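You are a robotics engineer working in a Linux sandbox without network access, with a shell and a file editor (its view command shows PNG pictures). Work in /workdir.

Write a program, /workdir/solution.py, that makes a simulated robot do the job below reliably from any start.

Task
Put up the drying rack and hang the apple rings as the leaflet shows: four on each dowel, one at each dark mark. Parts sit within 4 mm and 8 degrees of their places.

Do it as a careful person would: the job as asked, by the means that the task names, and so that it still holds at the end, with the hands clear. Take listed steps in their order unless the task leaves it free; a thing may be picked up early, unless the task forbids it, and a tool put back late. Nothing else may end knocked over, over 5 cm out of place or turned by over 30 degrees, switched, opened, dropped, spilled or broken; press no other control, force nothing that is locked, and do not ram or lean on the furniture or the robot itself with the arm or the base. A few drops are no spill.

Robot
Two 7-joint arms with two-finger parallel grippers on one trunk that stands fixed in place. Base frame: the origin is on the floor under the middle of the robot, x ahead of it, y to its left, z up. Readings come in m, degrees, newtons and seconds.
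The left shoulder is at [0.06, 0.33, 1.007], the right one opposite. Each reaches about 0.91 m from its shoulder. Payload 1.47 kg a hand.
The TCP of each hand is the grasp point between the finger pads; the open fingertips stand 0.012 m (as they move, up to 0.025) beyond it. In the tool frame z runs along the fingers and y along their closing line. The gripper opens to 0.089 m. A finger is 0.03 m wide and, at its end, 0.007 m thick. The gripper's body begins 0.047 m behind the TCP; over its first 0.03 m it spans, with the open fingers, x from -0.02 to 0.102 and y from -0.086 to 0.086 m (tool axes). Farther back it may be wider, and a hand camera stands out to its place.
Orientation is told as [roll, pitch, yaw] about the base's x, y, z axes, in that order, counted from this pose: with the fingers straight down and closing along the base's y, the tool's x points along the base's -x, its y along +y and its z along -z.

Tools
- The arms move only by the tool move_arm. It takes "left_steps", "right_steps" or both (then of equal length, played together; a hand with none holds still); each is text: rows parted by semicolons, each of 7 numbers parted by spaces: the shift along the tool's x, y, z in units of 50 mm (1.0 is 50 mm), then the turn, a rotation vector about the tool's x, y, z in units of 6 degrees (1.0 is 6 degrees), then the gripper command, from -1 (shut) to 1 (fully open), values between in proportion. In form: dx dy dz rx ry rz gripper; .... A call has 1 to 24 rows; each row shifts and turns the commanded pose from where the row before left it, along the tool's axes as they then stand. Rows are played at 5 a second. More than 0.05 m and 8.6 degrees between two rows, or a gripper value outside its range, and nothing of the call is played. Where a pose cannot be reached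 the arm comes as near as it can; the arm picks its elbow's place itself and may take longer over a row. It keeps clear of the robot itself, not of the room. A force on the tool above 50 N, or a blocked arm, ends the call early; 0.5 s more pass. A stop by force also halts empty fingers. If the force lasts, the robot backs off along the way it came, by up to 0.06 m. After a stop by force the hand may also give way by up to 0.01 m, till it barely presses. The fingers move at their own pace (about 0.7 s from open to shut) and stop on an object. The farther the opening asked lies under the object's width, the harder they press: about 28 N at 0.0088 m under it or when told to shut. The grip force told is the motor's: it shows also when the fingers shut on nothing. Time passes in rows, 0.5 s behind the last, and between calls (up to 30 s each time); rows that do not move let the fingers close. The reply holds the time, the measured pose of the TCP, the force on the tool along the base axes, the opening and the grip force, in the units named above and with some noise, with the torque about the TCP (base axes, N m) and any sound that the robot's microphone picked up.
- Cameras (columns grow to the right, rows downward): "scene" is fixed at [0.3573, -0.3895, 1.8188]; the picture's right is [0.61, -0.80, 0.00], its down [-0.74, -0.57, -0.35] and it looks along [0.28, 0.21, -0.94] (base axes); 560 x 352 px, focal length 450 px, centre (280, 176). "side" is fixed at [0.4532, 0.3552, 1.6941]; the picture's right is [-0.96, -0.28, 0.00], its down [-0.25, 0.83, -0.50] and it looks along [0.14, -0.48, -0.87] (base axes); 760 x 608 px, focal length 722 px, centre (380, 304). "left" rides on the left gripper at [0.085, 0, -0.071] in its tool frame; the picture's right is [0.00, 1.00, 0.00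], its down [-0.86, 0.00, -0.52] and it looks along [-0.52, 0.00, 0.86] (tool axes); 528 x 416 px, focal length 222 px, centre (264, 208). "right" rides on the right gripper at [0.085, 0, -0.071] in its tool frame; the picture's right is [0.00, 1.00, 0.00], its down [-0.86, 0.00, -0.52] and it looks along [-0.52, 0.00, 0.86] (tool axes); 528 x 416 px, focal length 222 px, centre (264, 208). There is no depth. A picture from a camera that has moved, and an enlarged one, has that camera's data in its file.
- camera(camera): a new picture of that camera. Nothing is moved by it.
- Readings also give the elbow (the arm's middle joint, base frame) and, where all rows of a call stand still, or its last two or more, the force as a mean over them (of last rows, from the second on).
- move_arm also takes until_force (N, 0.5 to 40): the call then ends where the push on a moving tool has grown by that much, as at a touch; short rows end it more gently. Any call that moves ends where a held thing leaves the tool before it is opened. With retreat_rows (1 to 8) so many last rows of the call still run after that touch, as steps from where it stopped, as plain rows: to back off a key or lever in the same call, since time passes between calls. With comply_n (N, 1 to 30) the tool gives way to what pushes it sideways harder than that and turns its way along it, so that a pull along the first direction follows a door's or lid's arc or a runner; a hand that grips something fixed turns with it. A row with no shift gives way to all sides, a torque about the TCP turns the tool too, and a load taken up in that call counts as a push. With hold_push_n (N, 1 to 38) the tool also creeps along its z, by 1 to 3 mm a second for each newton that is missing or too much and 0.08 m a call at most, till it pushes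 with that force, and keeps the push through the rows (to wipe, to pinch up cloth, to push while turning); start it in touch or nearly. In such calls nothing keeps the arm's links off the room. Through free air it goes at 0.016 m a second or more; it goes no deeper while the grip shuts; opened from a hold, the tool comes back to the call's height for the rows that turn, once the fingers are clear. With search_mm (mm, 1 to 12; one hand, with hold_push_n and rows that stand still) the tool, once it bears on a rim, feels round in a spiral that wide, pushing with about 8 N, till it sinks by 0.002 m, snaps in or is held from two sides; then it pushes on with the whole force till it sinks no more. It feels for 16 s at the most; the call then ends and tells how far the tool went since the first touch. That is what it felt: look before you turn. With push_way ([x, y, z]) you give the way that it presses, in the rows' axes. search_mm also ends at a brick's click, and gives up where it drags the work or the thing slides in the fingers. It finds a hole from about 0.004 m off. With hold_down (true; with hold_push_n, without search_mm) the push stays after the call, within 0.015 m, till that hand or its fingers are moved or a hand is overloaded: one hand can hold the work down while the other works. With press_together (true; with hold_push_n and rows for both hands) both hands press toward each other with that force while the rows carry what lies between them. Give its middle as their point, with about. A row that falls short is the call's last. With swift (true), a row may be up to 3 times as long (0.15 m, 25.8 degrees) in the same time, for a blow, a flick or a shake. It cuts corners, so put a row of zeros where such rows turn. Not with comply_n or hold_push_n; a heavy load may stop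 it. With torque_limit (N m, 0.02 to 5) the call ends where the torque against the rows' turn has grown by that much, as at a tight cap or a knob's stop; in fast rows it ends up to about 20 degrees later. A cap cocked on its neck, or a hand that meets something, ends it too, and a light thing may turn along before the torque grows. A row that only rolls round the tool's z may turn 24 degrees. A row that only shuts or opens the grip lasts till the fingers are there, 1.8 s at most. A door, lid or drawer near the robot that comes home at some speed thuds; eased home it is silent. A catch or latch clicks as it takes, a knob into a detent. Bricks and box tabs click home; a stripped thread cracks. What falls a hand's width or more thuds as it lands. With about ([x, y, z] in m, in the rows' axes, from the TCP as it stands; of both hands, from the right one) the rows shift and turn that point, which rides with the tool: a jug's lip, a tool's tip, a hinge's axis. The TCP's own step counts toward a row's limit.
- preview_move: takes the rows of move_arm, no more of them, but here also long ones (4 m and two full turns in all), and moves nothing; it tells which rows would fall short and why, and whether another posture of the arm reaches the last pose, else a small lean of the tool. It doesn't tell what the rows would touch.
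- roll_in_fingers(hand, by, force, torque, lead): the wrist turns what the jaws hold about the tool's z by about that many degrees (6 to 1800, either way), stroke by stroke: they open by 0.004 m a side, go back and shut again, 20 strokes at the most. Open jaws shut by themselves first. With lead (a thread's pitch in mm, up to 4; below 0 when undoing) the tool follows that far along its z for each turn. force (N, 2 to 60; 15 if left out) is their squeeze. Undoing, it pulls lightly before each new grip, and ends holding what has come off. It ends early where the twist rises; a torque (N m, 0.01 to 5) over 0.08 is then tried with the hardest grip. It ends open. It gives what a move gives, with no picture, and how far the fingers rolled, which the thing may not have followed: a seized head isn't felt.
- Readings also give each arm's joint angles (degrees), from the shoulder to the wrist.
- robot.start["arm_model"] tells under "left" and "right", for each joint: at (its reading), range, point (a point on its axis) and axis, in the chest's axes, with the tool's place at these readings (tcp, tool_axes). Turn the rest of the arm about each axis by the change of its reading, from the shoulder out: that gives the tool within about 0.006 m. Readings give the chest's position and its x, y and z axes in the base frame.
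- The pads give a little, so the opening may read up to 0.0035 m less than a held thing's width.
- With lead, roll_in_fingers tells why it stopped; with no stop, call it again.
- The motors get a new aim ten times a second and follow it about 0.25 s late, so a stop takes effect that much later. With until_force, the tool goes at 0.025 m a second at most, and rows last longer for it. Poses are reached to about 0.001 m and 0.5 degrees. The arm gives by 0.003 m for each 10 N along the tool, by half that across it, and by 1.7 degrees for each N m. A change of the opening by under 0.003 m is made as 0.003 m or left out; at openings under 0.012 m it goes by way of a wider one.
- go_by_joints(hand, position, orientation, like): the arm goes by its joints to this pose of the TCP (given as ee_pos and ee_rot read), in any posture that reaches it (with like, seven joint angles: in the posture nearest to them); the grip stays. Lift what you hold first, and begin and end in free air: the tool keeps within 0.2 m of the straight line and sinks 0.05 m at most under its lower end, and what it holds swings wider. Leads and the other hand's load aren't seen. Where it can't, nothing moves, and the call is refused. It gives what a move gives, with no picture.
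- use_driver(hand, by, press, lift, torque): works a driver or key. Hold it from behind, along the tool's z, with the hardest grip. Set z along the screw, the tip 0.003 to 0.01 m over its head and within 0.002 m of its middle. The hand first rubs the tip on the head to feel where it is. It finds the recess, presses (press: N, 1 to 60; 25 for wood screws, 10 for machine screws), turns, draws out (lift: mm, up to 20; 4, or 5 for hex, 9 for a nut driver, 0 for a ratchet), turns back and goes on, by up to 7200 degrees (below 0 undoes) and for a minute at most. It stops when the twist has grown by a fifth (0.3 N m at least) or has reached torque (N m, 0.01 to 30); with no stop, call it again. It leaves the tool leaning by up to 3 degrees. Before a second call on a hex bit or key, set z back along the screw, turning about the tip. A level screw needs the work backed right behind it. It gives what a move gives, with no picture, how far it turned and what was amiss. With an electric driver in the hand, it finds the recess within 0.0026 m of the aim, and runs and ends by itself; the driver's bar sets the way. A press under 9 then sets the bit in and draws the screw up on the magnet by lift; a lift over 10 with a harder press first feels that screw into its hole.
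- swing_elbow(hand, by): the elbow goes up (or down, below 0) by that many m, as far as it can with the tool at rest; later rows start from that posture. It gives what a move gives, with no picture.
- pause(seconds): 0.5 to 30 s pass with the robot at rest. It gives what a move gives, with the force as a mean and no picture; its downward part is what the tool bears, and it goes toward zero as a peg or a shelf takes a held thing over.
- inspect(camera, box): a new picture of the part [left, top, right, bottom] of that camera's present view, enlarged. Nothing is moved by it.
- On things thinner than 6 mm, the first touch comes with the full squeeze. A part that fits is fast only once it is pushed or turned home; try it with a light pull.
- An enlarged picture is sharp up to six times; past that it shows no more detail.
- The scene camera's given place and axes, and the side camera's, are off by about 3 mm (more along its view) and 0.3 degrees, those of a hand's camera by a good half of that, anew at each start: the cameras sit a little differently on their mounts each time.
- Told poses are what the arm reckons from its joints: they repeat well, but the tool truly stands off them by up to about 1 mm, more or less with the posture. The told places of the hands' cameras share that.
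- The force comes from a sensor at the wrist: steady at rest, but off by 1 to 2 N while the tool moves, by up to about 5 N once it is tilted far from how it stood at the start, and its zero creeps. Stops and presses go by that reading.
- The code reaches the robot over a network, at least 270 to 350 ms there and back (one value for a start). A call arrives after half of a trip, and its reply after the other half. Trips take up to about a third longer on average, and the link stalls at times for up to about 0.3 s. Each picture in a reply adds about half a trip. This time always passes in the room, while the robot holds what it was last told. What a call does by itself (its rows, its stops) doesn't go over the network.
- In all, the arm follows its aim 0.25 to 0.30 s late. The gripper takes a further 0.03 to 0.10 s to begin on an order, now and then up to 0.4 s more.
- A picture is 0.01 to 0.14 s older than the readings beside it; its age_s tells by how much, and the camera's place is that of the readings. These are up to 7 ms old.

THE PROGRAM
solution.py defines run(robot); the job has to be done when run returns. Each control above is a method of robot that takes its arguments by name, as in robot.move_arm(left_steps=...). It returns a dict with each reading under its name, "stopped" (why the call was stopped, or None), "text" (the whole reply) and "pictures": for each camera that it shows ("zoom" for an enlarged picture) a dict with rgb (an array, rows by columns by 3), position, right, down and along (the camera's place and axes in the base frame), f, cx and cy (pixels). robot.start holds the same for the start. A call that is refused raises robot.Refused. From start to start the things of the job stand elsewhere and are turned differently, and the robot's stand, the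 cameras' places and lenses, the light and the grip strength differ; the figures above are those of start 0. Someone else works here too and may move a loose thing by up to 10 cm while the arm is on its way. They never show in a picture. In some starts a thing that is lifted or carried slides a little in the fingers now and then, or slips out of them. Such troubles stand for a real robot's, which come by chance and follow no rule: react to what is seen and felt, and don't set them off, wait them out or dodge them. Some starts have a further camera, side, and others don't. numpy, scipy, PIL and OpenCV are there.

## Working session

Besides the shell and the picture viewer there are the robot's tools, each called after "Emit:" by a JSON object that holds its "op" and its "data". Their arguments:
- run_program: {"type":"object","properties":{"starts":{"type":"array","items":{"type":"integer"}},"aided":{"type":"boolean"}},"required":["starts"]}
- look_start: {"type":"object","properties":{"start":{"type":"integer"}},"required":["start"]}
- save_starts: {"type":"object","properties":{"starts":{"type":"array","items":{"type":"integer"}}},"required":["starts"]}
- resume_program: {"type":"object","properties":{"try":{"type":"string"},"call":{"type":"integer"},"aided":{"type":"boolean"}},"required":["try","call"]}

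Start 0 reads:
time: 0.0
left_ee_pos: [0.4611, 0.0456, 1.0075]
left_ee_rot: [0.0, -0.1, 0.0]
left_ft_force: [0.0, 0.0, 0.0]
left_torque: [0.0, 0.0, 0.0]
left_finger_gap: 0.0888
left_grasp_force: 0.0
left_joint angles: [25.6, 2.8, 10.0, 107.0, -0.6, 70.1, -144.2]
left_elbow: [0.115, 0.2931, 1.297]
right_ee_pos: [0.423, -0.326, 1.047]
right_ee_rot: [0.0, 0.0, 0.0]
right_ft_force: [0.0, 0.0, 0.0]
right_torque: [0.0, 0.0, 0.0]
right_finger_gap: 0.0888
right_grasp_force: 0.0
right_joint angles: [-64.7, -39.3, 48.3, 124.3, 28.3, 84.9, 153.5]
right_elbow: [0.0281, -0.1702, 1.256]
chest position: [0.0002, -0.0001, 1.007]
chest axes: [[1.0, 0.0, 0.0], [0.0, 1.0, 0.0], [0.0, 0.0, 1.0]]
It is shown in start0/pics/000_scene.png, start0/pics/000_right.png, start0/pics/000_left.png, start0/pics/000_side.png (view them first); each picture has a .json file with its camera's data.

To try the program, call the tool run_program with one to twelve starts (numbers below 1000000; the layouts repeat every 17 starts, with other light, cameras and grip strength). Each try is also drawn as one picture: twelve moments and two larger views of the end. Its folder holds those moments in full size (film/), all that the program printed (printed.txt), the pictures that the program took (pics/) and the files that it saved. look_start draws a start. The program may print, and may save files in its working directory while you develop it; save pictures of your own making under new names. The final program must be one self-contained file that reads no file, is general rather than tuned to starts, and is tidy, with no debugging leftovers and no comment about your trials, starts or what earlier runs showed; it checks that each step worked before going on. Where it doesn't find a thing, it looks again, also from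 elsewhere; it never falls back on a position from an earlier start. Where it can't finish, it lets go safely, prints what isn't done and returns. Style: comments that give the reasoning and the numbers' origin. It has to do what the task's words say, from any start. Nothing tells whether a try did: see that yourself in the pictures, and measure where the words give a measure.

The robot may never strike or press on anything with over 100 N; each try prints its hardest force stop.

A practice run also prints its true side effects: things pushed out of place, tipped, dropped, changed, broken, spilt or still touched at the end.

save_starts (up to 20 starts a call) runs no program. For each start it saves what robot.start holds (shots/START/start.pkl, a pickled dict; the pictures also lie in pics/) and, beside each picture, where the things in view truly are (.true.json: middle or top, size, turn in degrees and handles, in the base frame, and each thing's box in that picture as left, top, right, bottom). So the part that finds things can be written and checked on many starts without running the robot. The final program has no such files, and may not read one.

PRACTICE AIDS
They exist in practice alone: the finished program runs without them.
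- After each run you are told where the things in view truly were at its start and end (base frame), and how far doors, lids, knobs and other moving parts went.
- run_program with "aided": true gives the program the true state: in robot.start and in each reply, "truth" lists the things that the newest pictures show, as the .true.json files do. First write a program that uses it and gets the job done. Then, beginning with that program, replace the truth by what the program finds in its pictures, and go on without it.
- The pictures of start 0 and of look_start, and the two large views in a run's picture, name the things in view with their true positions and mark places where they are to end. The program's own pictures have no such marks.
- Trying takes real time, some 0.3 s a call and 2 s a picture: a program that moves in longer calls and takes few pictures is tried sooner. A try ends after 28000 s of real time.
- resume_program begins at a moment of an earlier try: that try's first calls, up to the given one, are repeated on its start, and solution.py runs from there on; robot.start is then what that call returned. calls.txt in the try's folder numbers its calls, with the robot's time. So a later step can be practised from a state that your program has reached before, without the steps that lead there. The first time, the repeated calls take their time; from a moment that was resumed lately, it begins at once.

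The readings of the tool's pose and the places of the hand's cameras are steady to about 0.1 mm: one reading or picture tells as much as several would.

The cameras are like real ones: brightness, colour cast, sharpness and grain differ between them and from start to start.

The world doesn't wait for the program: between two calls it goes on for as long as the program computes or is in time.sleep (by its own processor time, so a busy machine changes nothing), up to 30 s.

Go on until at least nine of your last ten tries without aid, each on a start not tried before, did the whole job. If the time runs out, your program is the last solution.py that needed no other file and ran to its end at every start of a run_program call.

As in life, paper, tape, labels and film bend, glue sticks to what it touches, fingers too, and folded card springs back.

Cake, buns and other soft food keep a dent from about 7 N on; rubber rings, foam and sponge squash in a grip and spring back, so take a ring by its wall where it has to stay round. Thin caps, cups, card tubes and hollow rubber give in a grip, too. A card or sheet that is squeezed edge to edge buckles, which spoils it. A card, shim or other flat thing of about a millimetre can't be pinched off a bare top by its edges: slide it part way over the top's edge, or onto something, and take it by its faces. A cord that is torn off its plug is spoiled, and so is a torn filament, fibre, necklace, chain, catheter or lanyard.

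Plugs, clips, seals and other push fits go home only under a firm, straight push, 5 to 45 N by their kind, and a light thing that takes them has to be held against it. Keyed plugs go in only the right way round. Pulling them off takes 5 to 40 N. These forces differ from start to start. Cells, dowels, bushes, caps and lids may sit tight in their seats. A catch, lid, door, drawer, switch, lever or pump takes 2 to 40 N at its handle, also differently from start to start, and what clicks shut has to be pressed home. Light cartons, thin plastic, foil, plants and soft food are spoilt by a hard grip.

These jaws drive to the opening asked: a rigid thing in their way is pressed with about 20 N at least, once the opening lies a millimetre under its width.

```bash
cd /workdir; ls -laR . | head -50; cat start0/pics/*.json; nproc; free -g
```

```text
.:
total 16
drwxr-xr-x  4 agent agent 4096 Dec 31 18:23 .
drwxr-xr-x 22 root  root  4096 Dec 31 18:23 ..
drwxr-xr-x  2 agent agent 4096 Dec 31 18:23 pics
drwxr-xr-x  3 agent agent 4096 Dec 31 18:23 start0

./pics:
total 8
drwxr-xr-x 2 agent agent 4096 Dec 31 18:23 .
drwxr-xr-x 4 agent agent 4096 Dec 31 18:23 ..

./start0:
total 12
drwxr-xr-x 3 agent agent 4096 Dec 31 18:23 .
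drwxr-xr-x 4 agent agent 4096 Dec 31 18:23 ..
drwxr-xr-x 2 agent agent 4096 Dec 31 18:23 pics

./start0/pics:
total 1568
drwxr-xr-x 2 agent agent   4096 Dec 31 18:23 .
drwxr-xr-x 3 agent agent   4096 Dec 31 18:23 ..
-rw-r--r-- 1 agent agent    196 Jan  1  1970 000_left.json
-rw-r--r-- 1 agent agent 328109 Jan  1  1970 000_left.png
-rw-r--r-- 1 agent agent    197 Jan  1  1970 000_right.json
-rw-r--r-- 1 agent agent 247985 Jan  1  1970 000_right.png
-rw-r--r-- 1 agent agent    198 Jan  1  1970 000_scene.json
-rw-r--r-- 1 agent agent 306192 Jan  1  1970 000_scene.png
-rw-r--r-- 1 agent agent    197 Jan  1  1970 000_side.json
-rw-r--r-- 1 agent agent 691514 Jan  1  1970 000_side.png
{"position": [0.3753, 0.0453, 1.0777], "right": [-0.001, 1.0, -0.0015], "down": [0.8552, 0.0017, 0.5182], "along": [0.5183, -0.0008, -0.8552], "f": 222.1, "cx": 264.0, "cy": 208.0, "age_s": 0.089}{"position": [0.3371, -0.3259, 1.1164], "right": [-0.0002, 1.0, -0.0015], "down": [0.8563, 0.001, 0.5165], "along": [0.5165, -0.0013, -0.8563], "f": 222.1, "cx": 264.0, "cy": 208.0, "age_s": 0.087}{"position": [0.3573, -0.3895, 1.8188], "right": [0.6052, -0.7961, 0.0], "down": [-0.7443, -0.5659, -0.3547], "along": [0.2823, 0.2146, -0.935], "f": 449.8, "cx": 280.0, "cy": 176.0, "age_s": 0.076}{"position": [0.4532, 0.3552, 1.6941], "right": [-0.959, -0.2835, 0.0], "down": [-0.2463, 0.833, -0.4955], "along": [0.1405, -0.4751, -0.8686], "f": 721.5, "cx": 380.0, "cy": 304.0, "age_s": 0.078}2
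               total        used        free      shared  buff/cache   available
Mem:               3           0           3           0           0           3
Swap:              0           0           0
```

View /workdir/start0/pics/000_scene.png

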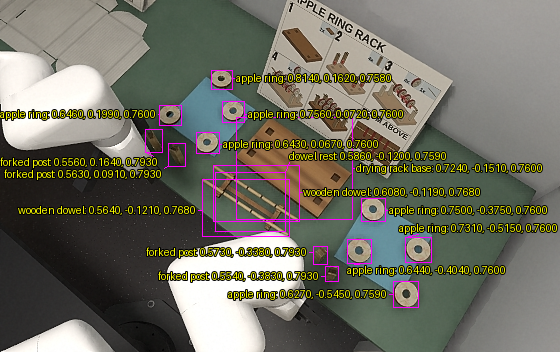

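View /workdir/start0/pics/000_side.png

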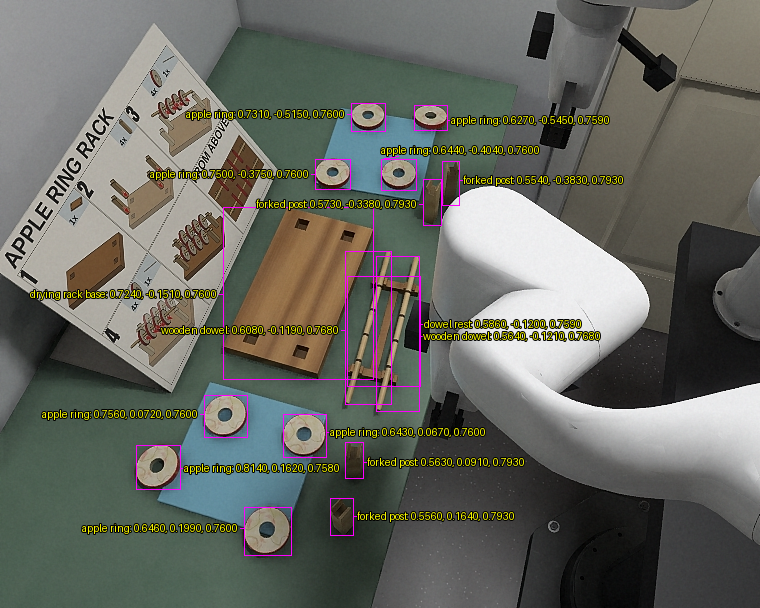

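View /workdir/start0/pics/000_left.png

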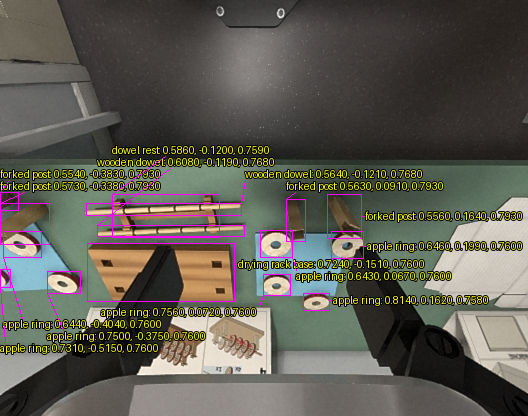

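View /workdir/start0/pics/000_right.png

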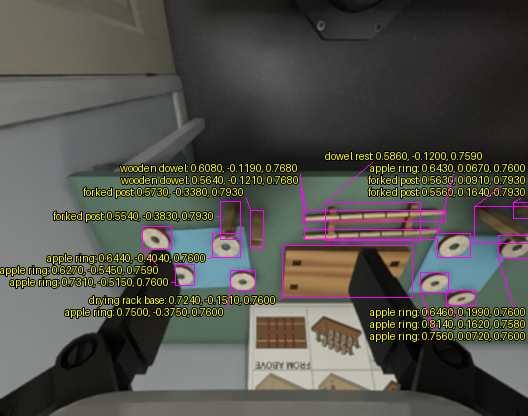

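Emit:
{"op": "save_starts", "data": {"starts": [0,1,2,3,4,5,6,7,8,9,10,11,12,13,14,15,16]}}

```text
shots/0: start.pkl, pics/000_scene.true.json, pics/000_right.true.json, pics/000_left.true.json, pics/000_side.true.json
shots/1: start.pkl, pics/000_scene.true.json, pics/000_right.true.json, pics/000_left.true.json, pics/000_side.true.json
shots/2: start.pkl, pics/000_scene.true.json, pics/000_right.true.json, pics/000_left.true.json, pics/000_side.true.json
shots/3: start.pkl, pics/000_scene.true.json, pics/000_right.true.json, pics/000_left.true.json, pics/000_side.true.json
shots/4: start.pkl, pics/000_scene.true.json, pics/000_right.true.json, pics/000_left.true.json, pics/000_side.true.json
shots/5: start.pkl, pics/000_scene.true.json, pics/000_right.true.json, pics/000_left.true.json, pics/000_side.true.json
shots/6: start.pkl, pics/000_scene.true.json, pics/000_right.true.json, pics/000_left.true.json, pics/000_side.true.json
shots/7: start.pkl, pics/000_scene.true.json, pics/000_right.true.json, pics/000_left.true.json, pics/000_side.true.json
shots/8: start.pkl, pics/000_scene.true.json, pics/000_right.true.json, pics/000_left.true.json, pics/000_side.true.json
shots/9: start.pkl, pics/000_scene.true.json, pics/000_right.true.json, pics/000_left.true.json, pics/000_side.true.json
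shots/10: start.pkl, pics/000_scene.true.json, pics/000_right.true.json, pics/000_left.true.json, pics/000_side.true.json
shots/11: start.pkl, pics/000_scene.true.json, pics/000_right.true.json, pics/000_left.true.json, pics/000_side.true.json
shots/12: start.pkl, pics/000_scene.true.json, pics/000_right.true.json, pics/000_left.true.json, pics/000_side.true.json
shots/13: start.pkl, pics/000_scene.true.json, pics/000_right.true.json, pics/000_left.true.json, pics/000_side.true.json
shots/14: start.pkl, pics/000_scene.true.json, pics/000_right.true.json, pics/000_left.true.json, pics/000_side.true.json
shots/15: start.pkl, pics/000_scene.true.json, pics/000_right.true.json, pics/000_left.true.json, pics/000_side.true.json
shots/16: start.pkl, pics/000_scene.true.json, pics/000_right.true.json, pics/000_left.true.json, pics/000_side.true.json
```

```bash
cd /workdir; cat > solution.py <<'E'
import numpy as np
from PIL import Image
def run(robot):
    print(robot.start.keys())
    print(robot.start['text'])
    print(robot.start['arm_model'])
    for k,v in robot.start.items():
        if k not in('pictures','text','arm_model'): print(k,v)
    r=robot.inspect(camera='side',box=[0,20,280,400])
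    print(r['text'], r['pictures'].keys(), r['pictures']['zoom']['rgb'].shape,{k:v for k,v in r['pictures']['zoom'].items() if k!='rgb'})
    r=robot.inspect(camera='scene',box=[255,0,455,180])
    r=robot.inspect(camera='scene',box=[255,0,355,90])
    r=robot.inspect(camera='scene',box=[345,30,455,120])
    r=robot.inspect(camera='scene',box=[255,60,355,150])
    r=robot.inspect(camera='scene',box=[325,90,445,180])
    r=robot.inspect(camera='side',box=[320,420,400,550])
    r=robot.inspect(camera='side',box=[330,240,440,420])
    r=robot.inspect(camera='side',box=[120,380,340,570])
    r=robot.inspect(camera='side',box=[210,200,390,390])
    print(dir(robot))
E
```

```text
(no output)
```

Emit:
{"op": "run_program", "data": {"starts": [0], "aided": true}}

```text
start 0: the program ran to its end; ended at 5 s after 10 calls; force stops 0; side effects: none; picture: runs/002_start0/film.png
truly, at the start (base frame, m): drying rack base middle [0.724, -0.151, 0.76], turned -91.0 degrees; forked post middle [0.556, 0.164, 0.793], turned -115.0 degrees; forked post middle [0.563, 0.091, 0.793], turned -80.0 degrees; forked post middle [0.573, -0.338, 0.793], turned -98.0 degrees; forked post middle [0.554, -0.383, 0.793], turned -68.0 degrees; wooden dowel middle [0.564, -0.121, 0.768], turned -87.0 degrees; apple ring middle [0.646, 0.199, 0.76], turned -86.0 degrees; apple ring middle [0.643, 0.067, 0.76], turned -61.0 degrees; apple ring middle [0.814, 0.162, 0.758], turned -103.0 degrees; apple ring middle [0.756, 0.072, 0.76], turned -90.0 degrees; wooden dowel middle [0.608, -0.119, 0.768], turned -87.0 degrees; apple ring middle [0.644, -0.404, 0.76], turned -86.0 degrees; apple ring middle [0.627, -0.545, 0.759], turned 53.0 degrees; apple ring middle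 [0.75, -0.375, 0.76], turned 108.0 degrees; apple ring middle [0.731, -0.515, 0.76], turned 143.0 degrees; dowel rest middle [0.586, -0.12, 0.759], turned -87.0 degrees
truly, at the end (base frame, m): drying rack base middle [0.724, -0.151, 0.76], turned -91.0 degrees; forked post middle [0.556, 0.164, 0.793], turned -115.0 degrees; forked post middle [0.563, 0.091, 0.793], turned -80.0 degrees; forked post middle [0.573, -0.338, 0.793], turned -98.0 degrees; forked post middle [0.554, -0.383, 0.793], turned -68.0 degrees; wooden dowel middle [0.564, -0.121, 0.768], turned -87.0 degrees; apple ring middle [0.646, 0.199, 0.76], turned -86.0 degrees; apple ring middle [0.643, 0.067, 0.76], turned -61.0 degrees; apple ring middle [0.814, 0.162, 0.758], turned -103.0 degrees; apple ring middle [0.756, 0.072, 0.76], turned -90.0 degrees; wooden dowel middle [0.608, -0.119, 0.768], turned -87.0 degrees; apple ring middle [0.644, -0.404, 0.76], turned -86.0 degrees; apple ring middle [0.627, -0.545, 0.759], turned 53.0 degrees; apple ring middle [0.75, -0.375, 0.76], turned 108.0 degrees; apple ring middle [0.731, -0.515, 0.76], turned 143.0 degrees; dowel rest middle [0.586, -0.12, 0.759], turned -87.0 degrees
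, 'centre': [0.554, -0.383, 0.793], 'size': [0.018, 0.018, 0.087], 'yaw': -68.0, 'tilt': 0, 'foot_top_z': [0.75, 0.837]}, {'name': 'wooden dowel', 'centre': [0.564, -0.121, 0.768], 'size': [0.256, 0.008, 0.008], 'yaw': -87.0, 'tilt': 11, 'foot_top_z': [0.763, 0.773]}, {'name': 'apple ring', 'centre': [0.646, 0.199, 0.76], 'size': [0.058, 0.058, 0.009], 'yaw': -86.0, 'tilt': 0, 'foot_top_z': [0.756, 0.765]}, {'name': 'apple ring', 'centre': [0.643, 0.067, 0.76], 'size': [0.058, 0.058, 0.009], 'yaw': -61.0, 'tilt': 0, 'foot_top_z': [0.756, 0.765]}, {'name': 'apple ring', 'centre': [0.814, 0.162, 0.758], 'size': [0.058, 0.058, 0.009], 'yaw': -103.0, 'tilt': 8, 'foot_top_z': [0.749, 0.768]}, {'name': 'apple ring', 'centre': [0.756, 0.072, 0.76], 'size': [0.058, 0.058, 0.009], 'yaw': -90.0, 'tilt': 0, 'foot_top_z': [0.756, 0.765]}, {'name': 'wooden dowel', 'centre': [0.608, -0.119, 0.768], 'size': [0.256, 0.008, 0.008], 'yaw': -87.0, 'tilt': 11, 'foot_top_z': [0.763, 0.773]}, {'name': 'apple ring', 'centre': [0.644, -0.404, 0.76], 'size': [0.058, 0.058, 0.009], 'yaw': -86.0, 'tilt': 0, 'foot_top_z': [0.756, 0.765]}, {'name': 'apple ring', 'centre': [0.627, -0.545, 0.759], 'size': [0.058, 0.058, 0.009], 'yaw': 53.0, 'tilt': 10, 'foot_top_z': [0.748, 0.771]}, {'name': 'apple ring', 'centre': [0.75, -0.375, 0.76], 'size': [0.058, 0.058, 0.009], 'yaw': 108.0, 'tilt': 0, 'foot_top_z': [0.756, 0.765]}, {'name': 'apple ring', 'centre': [0.731, -0.515, 0.76], 'size': [0.058, 0.058, 0.009], 'yaw': 143.0, 'tilt': 0, 'foot_top_z': [0.756, 0.765]}, {'name': 'dowel rest', 'centre': [0.586, -0.12, 0.759], 'size': [0.162, 0.072, 0.019], 'yaw': -87.0, 'tilt': 0, 'foot_top_z': [0.75, 0.769]}]
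1.60 times; it has an f, cx and cy of its own dict_keys(['zoom']) (608, 760, 3) {'position': array([0.4532, 0.3552, 1.6941]), 'right': array([-0.959 , -0.2835,  0.    ]), 'down': array([-0.2463,  0.833 , -0.4955]), 'along': array([ 0.1405, -0.4751, -0.8686]), 'f': 1154.3, 'cx': 608.0, 'cy': 454.4, 'age_s': 0.067}
['Refused', '__class__', '__copy__', '__deepcopy__', '__delattr__', '__dict__', '__dir__', '__doc__', '__eq__', '__firstlineno__', '__format__', '__ge__', '__getattr__', '__getattribute__', '__getstate__', '__gt__', '__hash__', '__init__', '__init_subclass__', '__le__', '__lt__', '__module__', '__ne__', '__new__', '__reduce__', '__reduce_ex__', '__repr__', '__setattr__', '__sizeof__', '__static_attributes__', '__str__', '__subclasshook__', '__weakref__', '_answer', '_n', 'start']
```

```bash
cd /workdir; ls runs/* runs/*/pics; head -c 7000 runs/002_start0/printed.txt
```

```text
runs/002_start0:
calls.txt
film
film.png
pics
printed.txt
solution.py

runs/002_start0/pics:
000_left.json
000_left.png
000_right.json
000_right.png
000_scene.json
000_scene.png
000_side.json
000_side.png
001_zoom.json
001_zoom.png
002_zoom.json
002_zoom.png
003_zoom.json
003_zoom.png
004_zoom.json
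004_zoom.png
005_zoom.json
005_zoom.png
006_zoom.json
006_zoom.png
007_zoom.json
007_zoom.png
008_zoom.json
008_zoom.png
009_zoom.json
009_zoom.png
010_zoom.json
010_zoom.png
dict_keys(['stopped', 'text', 'time', 'left_ee_pos', 'left_ee_rot', 'left_ft_force', 'left_torque', 'left_finger_gap', 'left_grasp_force', 'left_joint angles', 'left_elbow', 'right_ee_pos', 'right_ee_rot', 'right_ft_force', 'right_torque', 'right_finger_gap', 'right_grasp_force', 'right_joint angles', 'right_elbow', 'chest position', 'chest axes', 'truth', 'pictures', 'arm_model'])
time: 0.0
left_ee_pos: [0.4611, 0.0456, 1.0075]
left_ee_rot: [0.0, -0.1, 0.0]
left_ft_force: [0.0, 0.0, 0.0]
left_torque: [0.0, 0.0, 0.0]
left_finger_gap: 0.0888
left_grasp_force: 0.0
left_joint angles: [25.6, 2.8, 10.0, 107.0, -0.6, 70.1, -144.2]
left_elbow: [0.115, 0.2931, 1.297]
right_ee_pos: [0.423, -0.326, 1.047]
right_ee_rot: [0.0, 0.0, 0.0]
right_ft_force: [0.0, 0.0, 0.0]
right_torque: [0.0, 0.0, 0.0]
right_finger_gap: 0.0888
right_grasp_force: 0.0
right_joint angles: [-64.7, -39.3, 48.3, 124.3, 28.3, 84.9, 153.5]
right_elbow: [0.0281, -0.1702, 1.256]
chest position: [0.0002, -0.0001, 1.007]
chest axes: [[1.0, 0.0, 0.0], [0.0, 1.0, 0.0], [0.0, 0.0, 1.0]]
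{'left': {'at': [25.63, 2.78, 10.0, 107.03, -0.57, 70.1, -144.16], 'range': [[-175.0, 175.0], [-116.0, 118.0], [-175.0, 175.0], [-3.0, 181.0], [-175.0, 175.0], [-95.0, 178.0], [-175.0, 175.0]], 'point': [[0.06, 0.33, 0.0], [0.06, 0.33, 0.0], [0.0728, 0.3239, 0.2927], [0.1154, 0.2933, 0.2901], [0.3986, 0.0901, 0.2472], [0.3986, 0.0901, 0.2472], [0.4604, 0.0455, 0.1504]], 'axis': [[0.0, 0.0, -1.0], [0.4325, 0.9016, 0.0], [-0.0437, 0.021, -0.9988], [0.5823, 0.8129, -0.0084], [-0.7634, 0.5503, 0.3382], [0.585, 0.811, 0.001], [-0.0024, 0.0005, 1.0]], 'slides': [False, False, False, False, False, False, False], 'tcp': [0.4608, 0.0455, 0.0006], 'tool_axes': [[-1.0, -0.0005, -0.0024], [-0.0005, 1.0, -0.0005], [0.0024, -0.0005, -1.0]]}, 'right': {'at': [-64.75, -39.27, 48.27, 124.29, 28.28, 84.92, 153.49], 'range': [[-175.0, 175.0], [-116.0, 118.0], [-175.0, 175.0], [-3.0, 181.0], [-175.0, 175.0], [-95.0, 178.0], [-175.0, 175.0]], 'point': [[0.06, -0.33, 0.0], [0.06, -0.33, 0.0], [-0.0191, -0.1622, 0.2268], [0.0278, -0.17, 0.2489], [0.3549, -0.292, 0.2868], [0.3549, -0.292, 0.2868], [0.423, -0.326, 0.1898]], 'axis': [[0.0, 0.0, 1.0], [0.9044, 0.4266, 0.0], [-0.2701, 0.5725, 0.7741], [0.3555, 0.8065, -0.4724], [0.8914, -0.4445, -0.088], [0.4462, 0.8949, -0.0005], [0.0002, -0.0006, -1.0]], 'slides': [False, False, False, False, False, False, False], 'tcp': [0.423, -0.3261, 0.04], 'tool_axes': [[-1.0, -0.0001, -0.0002], [-0.0001, 1.0, -0.0006], [0.0002, -0.0006, -1.0]]}}
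stopped None
time 0.0
left_ee_pos [0.4611, 0.0456, 1.0075]
left_ee_rot [0.0, -0.1, 0.0]
left_ft_force [0.0, 0.0, 0.0]
left_torque [0.0, 0.0, 0.0]
left_finger_gap 0.0888
left_grasp_force 0.0
left_joint angles [25.6, 2.8, 10.0, 107.0, -0.6, 70.1, -144.2]
left_elbow [0.115, 0.2931, 1.297]
right_ee_pos [0.423, -0.326, 1.047]
right_ee_rot [0.0, 0.0, 0.0]
right_ft_force [0.0, 0.0, 0.0]
right_torque [0.0, 0.0, 0.0]
right_finger_gap 0.0888
right_grasp_force 0.0
right_joint angles [-64.7, -39.3, 48.3, 124.3, 28.3, 84.9, 153.5]
right_elbow [0.0281, -0.1702, 1.256]
chest position [0.0002, -0.0001, 1.007]
chest axes [[1.0, 0.0, 0.0], [0.0, 1.0, 0.0], [0.0, 0.0, 1.0]]
truth [{'name': 'drying rack base', 'centre': [0.724, -0.151, 0.76], 'size': [0.26, 0.144, 0.02], 'yaw': -91.0, 'tilt': 0, 'foot_top_z': [0.75, 0.77]}, {'name': 'forked post', 'centre': [0.556, 0.164, 0.793], 'size': [0.018, 0.018, 0.087], 'yaw': -115.0, 'tilt': 0, 'foot_top_z': [0.75, 0.837]}, {'name': 'forked post', 'centre': [0.563, 0.091, 0.793], 'size': [0.018, 0.018, 0.087], 'yaw': -80.0, 'tilt': 0, 'foot_top_z': [0.75, 0.837]}, {'name': 'forked post', 'centre': [0.573, -0.338, 0.793], 'size': [0.018, 0.018, 0.087], 'yaw': -98.0, 'tilt': 0, 'foot_top_z': [0.75, 0.837]}, {'name': 'forked post', 'centre': [0.554, -0.383, 0.793], 'size': [0.018, 0.018, 0.087], 'yaw': -68.0, 'tilt': 0, 'foot_top_z': [0.75, 0.837]}, {'name': 'wooden dowel', 'centre': [0.564, -0.121, 0.768], 'size': [0.256, 0.008, 0.008], 'yaw': -87.0, 'tilt': 11, 'foot_top_z': [0.763, 0.773]}, {'name': 'apple ring', 'centre': [0.646, 0.199, 0.76], 'size': [0.058, 0.058, 0.009], 'yaw': -86.0, 'tilt': 0, 'foot_top_z': [0.756, 0.765]}, {'name': 'apple ring', 'centre': [0.643, 0.067, 0.76], 'size': [0.058, 0.058, 0.009], 'yaw': -61.0, 'tilt': 0, 'foot_top_z':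 [0.756, 0.765]}, {'name': 'apple ring', 'centre': [0.814, 0.162, 0.758], 'size': [0.058, 0.058, 0.009], 'yaw': -103.0, 'tilt': 8, 'foot_top_z': [0.749, 0.768]}, {'name': 'apple ring', 'centre': [0.756, 0.072, 0.76], 'size': [0.058, 0.058, 0.009], 'yaw': -90.0, 'tilt': 0, 'foot_top_z': [0.756, 0.765]}, {'name': 'wooden dowel', 'centre': [0.608, -0.119, 0.768], 'size': [0.256, 0.008, 0.008], 'yaw': -87.0, 'tilt': 11, 'foot_top_z': [0.763, 0.773]}, {'name': 'apple ring', 'centre': [0.644, -0.404, 0.76], 'size': [0.058, 0.058, 0.009], 'yaw': -86.0, 'tilt': 0, 'foot_top_z': [0.756, 0.765]}, {'name': 'apple ring', 'centre': [0.627, -0.545, 0.759], 'size': [0.058, 0.058, 0.009], 'yaw': 53.0, 'tilt': 10, 'foot_top_z': [0.748, 0.771]}, {'name': 'apple ring', 'centre': [0.75, -0.375, 0.76], 'size': [0.058, 0.058, 0.009], 'yaw': 108.0, 'tilt': 0, 'foot_top_z': [0.756, 0.765]}, {'name': 'apple ring', 'centre': [0.731, -0.515, 0.76], 'size': [0.058, 0.058, 0.009], 'yaw': 143.0, 'tilt': 0, 'foot_top_z': [0.756, 0.765]}, {'name': 'dowel rest', 'centre': [0.586, -0.12, 0.759], 'size': [0.162, 0.072, 0.019], 'yaw': -87.0, 'tilt': 0, 'foot_top_z': [0.75, 0.769]}]
1.60 times; it has an f, cx and cy of its own dict_keys(['zoom']) (608, 760, 3) {'position': array([0.4532, 0.3552, 1.6941]), 'right': array([-0.959 , -0.2835,  0.    ]), 'down': array([-0.2463,  0.833 , -0.4955]), 'along': array([ 0.1405, -0.4751, -0.8686]), 'f': 1154.3, 'cx': 608.0, 'cy': 454.4, 'age_s': 0.067}
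['Refused', '__class__', '__copy__', '__deepcopy__', '__delattr__', '__dict__', '__dir__', '__doc__', '__eq__', '__firstlineno__', '__format__', '__ge__', '__getattr__', '__getattribute__', '__getstate__', '__gt__', '__hash__', '__init__', '__init_subclass__', '__le__', '__lt__', '__module__', '__ne__', '__new__', '__reduce__', '__reduce_ex__', '__repr__', '__setattr__', '__sizeof__', '__static_attributes__', '__str__', '__subclasshook__', '__weakref__', '_answer', '_n', 'start']
```

View /workdir/runs/002_start0/pics/001_zoom.png

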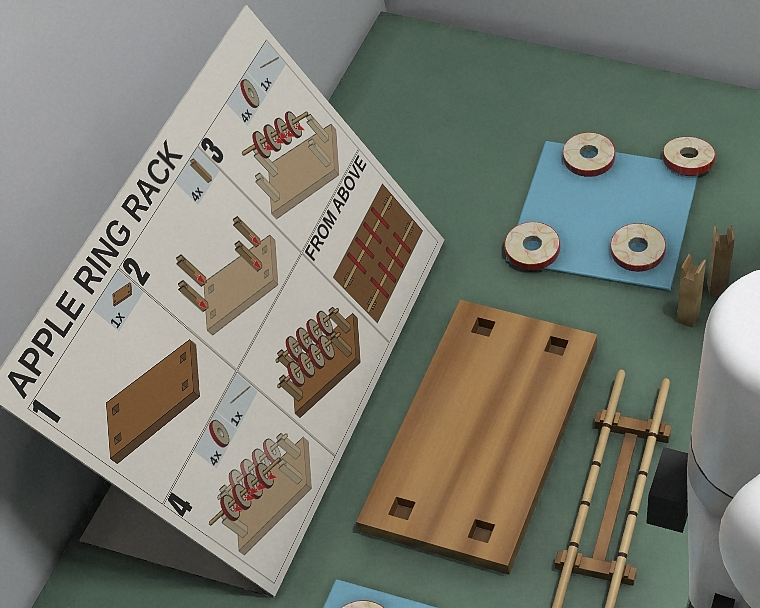

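View /workdir/runs/002_start0/pics/002_zoom.png

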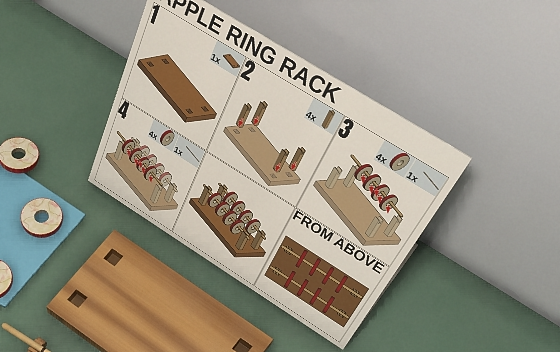

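View /workdir/runs/002_start0/film.png

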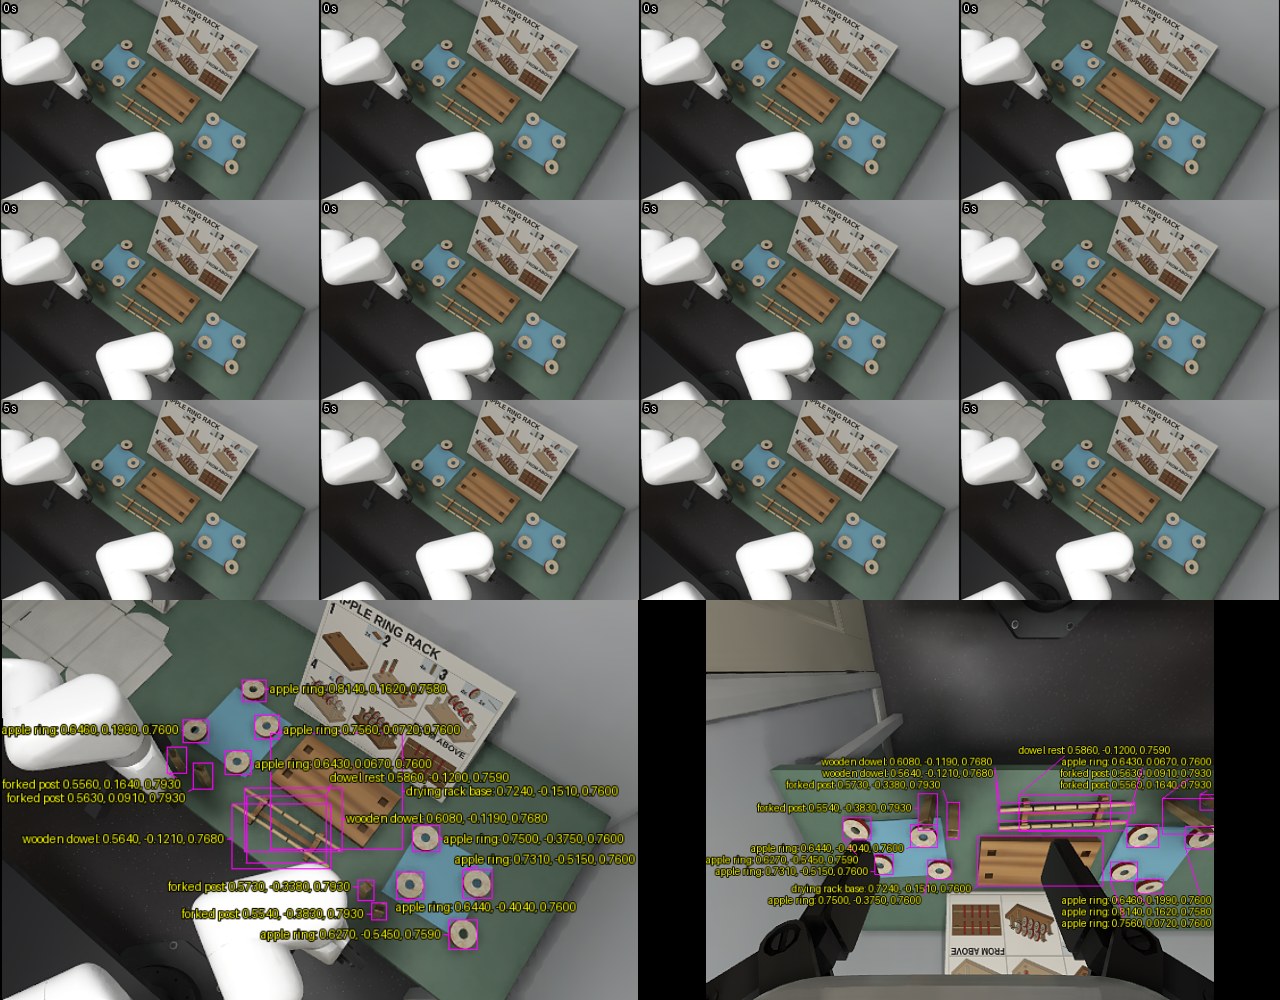

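```bash
cd /workdir; python3 -c "
from PIL import Image
d='runs/002_start0/pics/'
ims=[Image.open(d+'%03d_zoom.png'%i) for i in (3,4,5,6)]
W=Image.new('RGB',(1120,704))
for i,im in enumerate(ims): W.paste(im,((i%2)*560,(i//2)*352))
W=W.resize((1680,1056),Image.LANCZOS)
W.save('pics/leaf.png')
ims=[Image.open(d+'%03d_zoom.png'%i) for i in (7,8,9,10)]
W=Image.new('RGB',(1520,1216))
for i,im in enumerate(ims): W.paste(im,((i%2)*760,(i//2)*608))
W.save('pics/parts.png')
"; cat shots/0/pics/000_side.true.json | head -c 1500
```

```text
{"time_s": 0.0, "things": [{"name": "drying rack base", "centre": [0.724, -0.151, 0.76], "size": [0.26, 0.144, 0.02], "yaw": -91.0, "tilt": 0, "foot_top_z": [0.75, 0.77], "box": [223, 207, 373, 379]}, {"name": "forked post", "centre": [0.556, 0.164, 0.793], "size": [0.018, 0.018, 0.087], "yaw": -115.0, "tilt": 0, "foot_top_z": [0.75, 0.837], "box": [330, 498, 353, 535]}, {"name": "forked post", "centre": [0.563, 0.091, 0.793], "size": [0.018, 0.018, 0.087], "yaw": -80.0, "tilt": 0, "foot_top_z": [0.75, 0.837], "box": [345, 442, 363, 478]}, {"name": "forked post", "centre": [0.573, -0.338, 0.793], "size": [0.018, 0.018, 0.087], "yaw": -98.0, "tilt": 0, "foot_top_z": [0.75, 0.837], "box": [423, 179, 441, 225]}, {"name": "forked post", "centre": [0.554, -0.383, 0.793], "size": [0.018, 0.018, 0.087], "yaw": -68.0, "tilt": 0, "foot_top_z": [0.75, 0.837], "box": [442, 161, 459, 205]}, {"name": "wooden dowel", "centre": [0.564, -0.121, 0.768], "size": [0.256, 0.008, 0.008], "yaw": -87.0, "tilt": 11, "foot_top_z": [0.763, 0.773], "box": [376, 256, 419, 411]}, {"name": "apple ring", "centre": [0.646, 0.199, 0.76], "size": [0.058, 0.058, 0.009], "yaw": -86.0, "tilt": 0, "foot_top_z": [0.756, 0.765], "box": [244, 507, 291, 555]}, {"name": "apple ring", "centre":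 [0.643, 0.067, 0.76], "size": [0.058, 0.058, 0.009], "yaw": -61.0, "tilt": 0, "foot_top_z": [0.756, 0.765], "box": [283, 414, 326, 457]}, {"name": "apple ring", "centre": [0.814, 0.162, 0.758], "size": [0.058, 0.058, 0.009], "ya
```

View /workdir/pics/leaf.png

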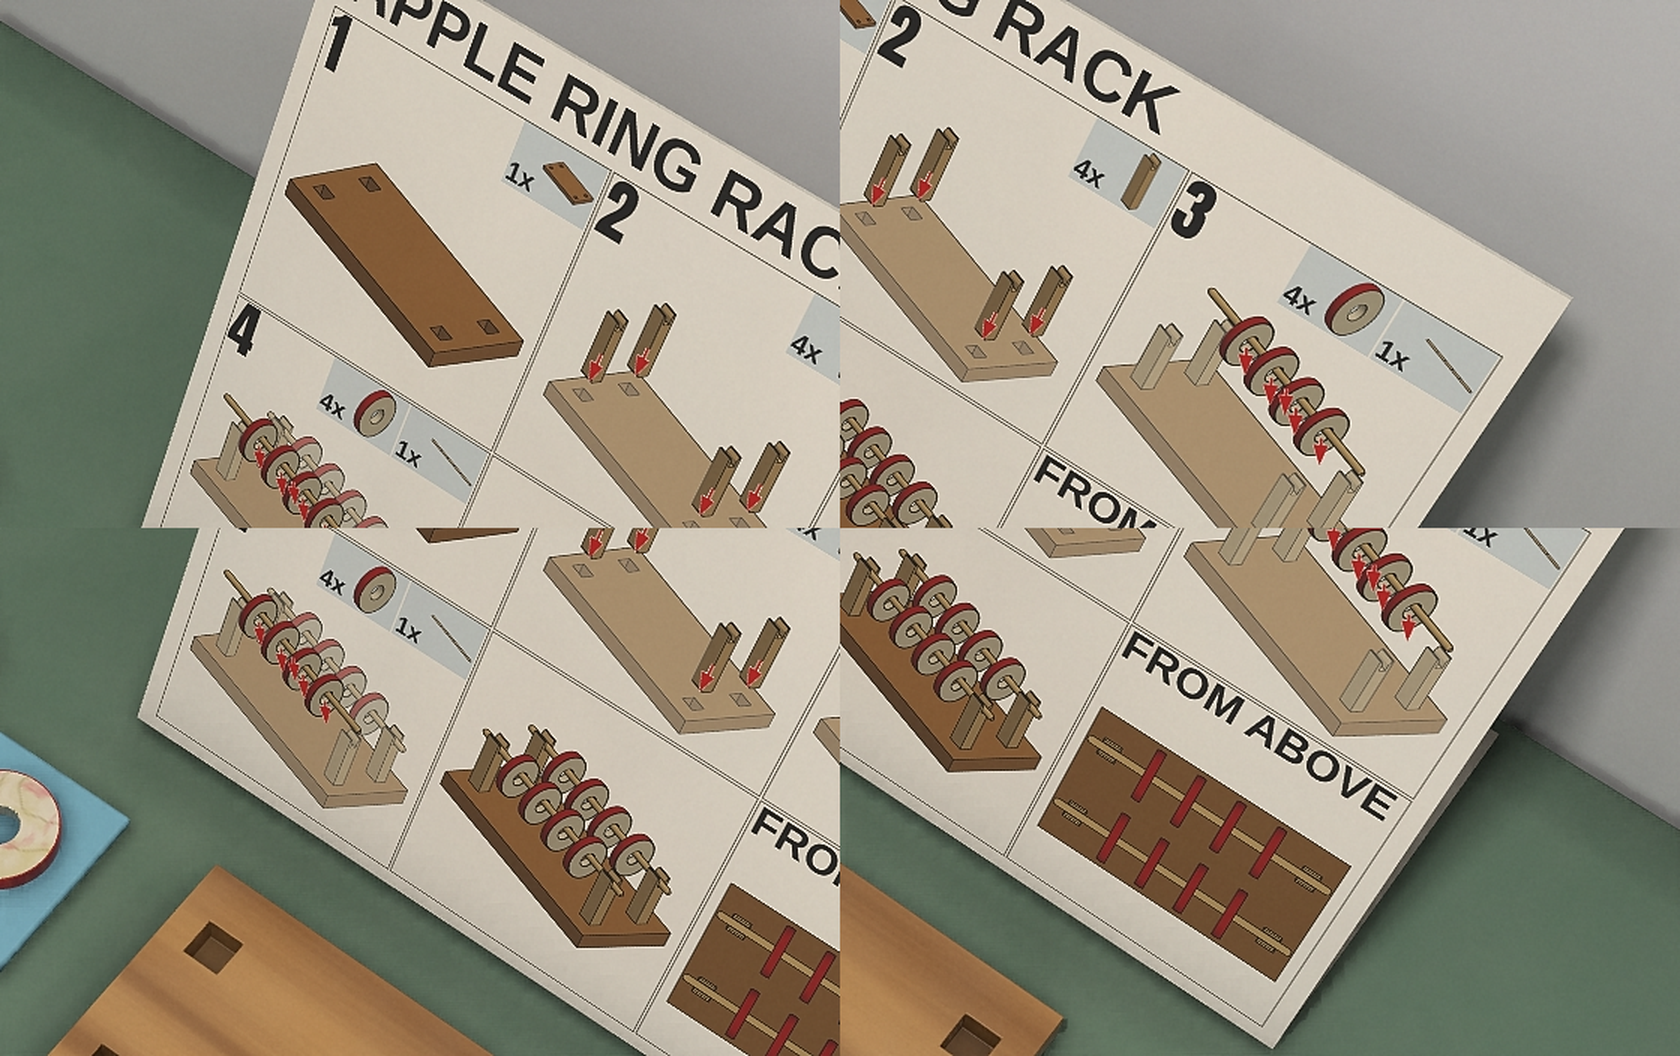

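View /workdir/pics/parts.png

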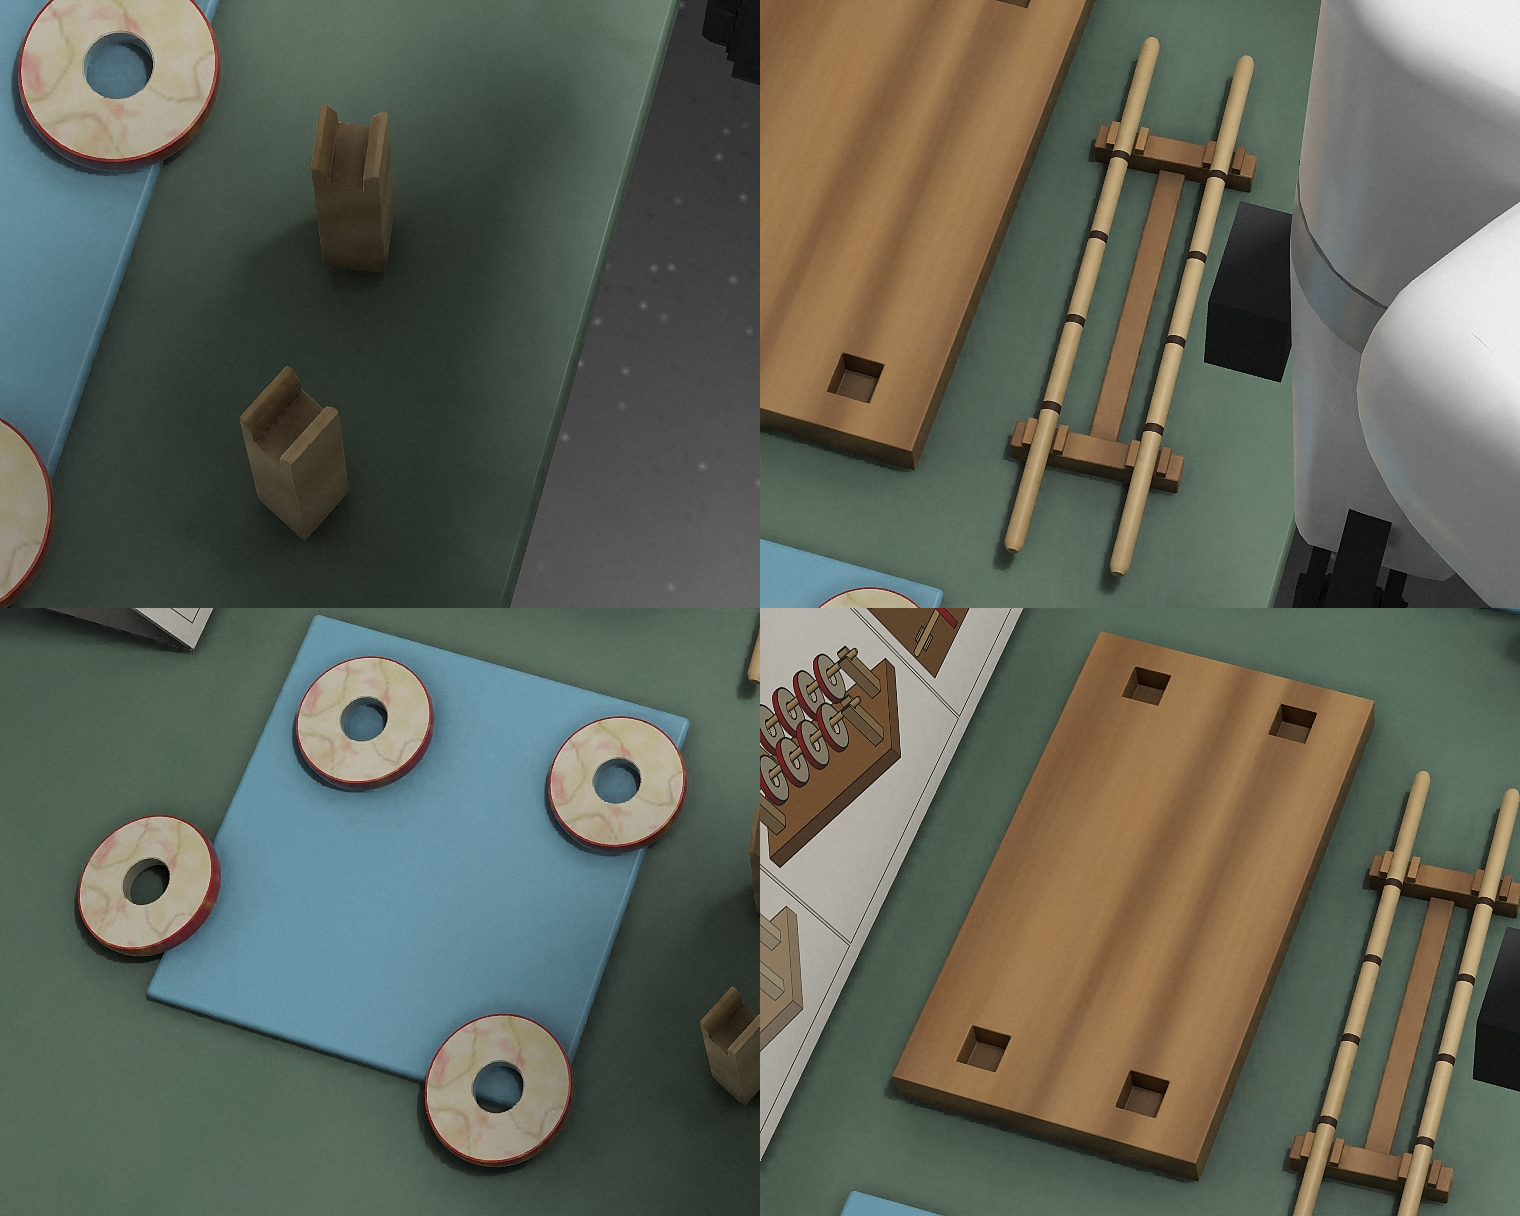

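```bash
cd /workdir; cat > ov.py <<'E'
import pickle,json,glob,numpy as np
from PIL import Image
ims=[];ims2=[]
for s in range(17):
    st=pickle.load(open(f'shots/{s}/start.pkl','rb'))
    th={}
    for f in glob.glob(f'shots/{s}/pics/*.true.json'):
        for t in json.load(open(f))['things']:
            th[(t['name'],tuple(t['centre']))]=t
    print('==',s,list(st['pictures']),st['left_ee_pos'],st['right_ee_pos'],st['left_ee_rot'],st['right_ee_rot'],st['chest position'],st['chest axes'][0], {k:(v['rgb'].shape,v['f']) for k,v in st['pictures'].items()}, st['pictures']['scene']['position'])
    for k,t in sorted(th.items()):
        print('   ',t['name'],t['centre'],t['size'],t['yaw'],t['tilt'],t['foot_top_z'],{a:b for a,b in t.items() if a not in('name','centre','size','yaw','tilt','foot_top_z','box')})
    ims.append(Image.fromarray(st['pictures']['scene']['rgb']))
W=Image.new('RGB',(560*3,352*3))
for i,im in enumerate(ims[:9]): W.paste(im,((i%3)*560,(i//3)*352))
W.save('pics/ov1.png')
W=Image.new('RGB',(560*3,352*3))
for i,im in enumerate(ims[9:]): W.paste(im,((i%3)*560,(i//3)*352))
W.save('pics/ov2.png')
E
python3 ov.py > ov.txt; grep == ov.txt; grep -v ring ov.txt | grep -v "^==" | head -0; grep -E "base|rest" ov.txt; awk '{print $1,$2}' ov.txt | sort | uniq -c | sort -rn | head -8
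```

```text
== 0 ['scene', 'right', 'left', 'side'] [0.4611, 0.0456, 1.0075] [0.423, -0.326, 1.047] [0.0, -0.1, 0.0] [0.0, 0.0, 0.0] [0.0002, -0.0001, 1.007] [1.0, 0.0, 0.0] {'scene': ((352, 560, 3), 449.8), 'right': ((416, 528, 3), 222.1), 'left': ((416, 528, 3), 222.1), 'side': ((608, 760, 3), 721.5)} [ 0.3573 -0.3895  1.8188]
== 1 ['scene', 'right', 'left', 'side'] [0.4224, 0.1904, 1.0555] [0.4113, -0.2125, 1.0819] [0.0, 0.0, 0.1] [0.0, -0.1, 0.0] [-0.0, -0.0001, 1.0069] [1.0, 0.0, 0.0] {'scene': ((352, 560, 3), 403.2), 'right': ((416, 528, 3), 222.1), 'left': ((416, 528, 3), 222.1), 'side': ((608, 760, 3), 835.2)} [0.4034 0.2559 1.8018]
== 2 ['scene', 'right', 'left', 'side'] [0.426, 0.1805, 1.0259] [0.409, -0.2162, 1.0491] [-0.1, 0.1, 0.1] [0.0, -0.1, 0.0] [0.0, -0.0, 1.0069] [1.0, 0.0, 0.0] {'scene': ((352, 560, 3), 400.4), 'right': ((416, 528, 3), 222.1), 'left': ((416, 528, 3), 222.1), 'side': ((608, 760, 3), 654.2)} [ 0.3541 -0.1939  1.8339]
== 3 ['scene', 'right', 'left', 'side'] [0.454, 0.092, 1.0509] [0.2426, -0.5596, 1.0306] [-0.1, 0.0, 0.2] [0.0, 0.1, 0.1] [-0.0, 0.0001, 1.0069] [1.0, 0.0, 0.0] {'scene': ((352, 560, 3), 418.9), 'right': ((416, 528, 3), 222.1), 'left': ((416, 528, 3), 222.1), 'side': ((608, 760, 3), 759.7)} [ 0.359  -0.2984  1.9066]
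    dowel rest [0.586, -0.12, 0.759] [0.162, 0.072, 0.019] -87.0 0 [0.75, 0.769] {}
    drying rack base [0.724, -0.151, 0.76] [0.26, 0.144, 0.02] -91.0 0 [0.75, 0.77] {}
    dowel rest [0.569, -0.077, 0.759] [0.162, 0.072, 0.019] -97.0 0 [0.75, 0.769] {}
    drying rack base [0.723, -0.055, 0.76] [0.26, 0.144, 0.02] -90.0 0 [0.75, 0.77] {}
    dowel rest [0.577, -0.004, 0.759] [0.162, 0.072, 0.019] -90.0 0 [0.75, 0.769] {}
    drying rack base [0.716, -0.035, 0.76] [0.26, 0.144, 0.02] -91.0 0 [0.75, 0.77] {}
     32 apple ring
     12 forked post
      6 wooden dowel
      3 drying rack
      3 dowel rest
      1 == 3
      1 == 2
      1 == 1Traceback (most recent call last):
  File "/workdir/ov.py", line 12, in <module>
    print('   ',t['name'],t['centre'],t['size'],t['yaw'],t['tilt'],t['foot_top_z'],{a:b for a,b in t.items() if a not in('name','centre','size','yaw','tilt','foot_top_z','box')})
                                      ~^^^^^^^^
KeyError: 'size'
```

View /workdir/pics/ov1.png

```text
The path /workdir/pics/ov1.png does not exist. Please provide a valid path.
```

View /workdir/pics/ov2.png

```text
The path /workdir/pics/ov2.png does not exist. Please provide a valid path.
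```

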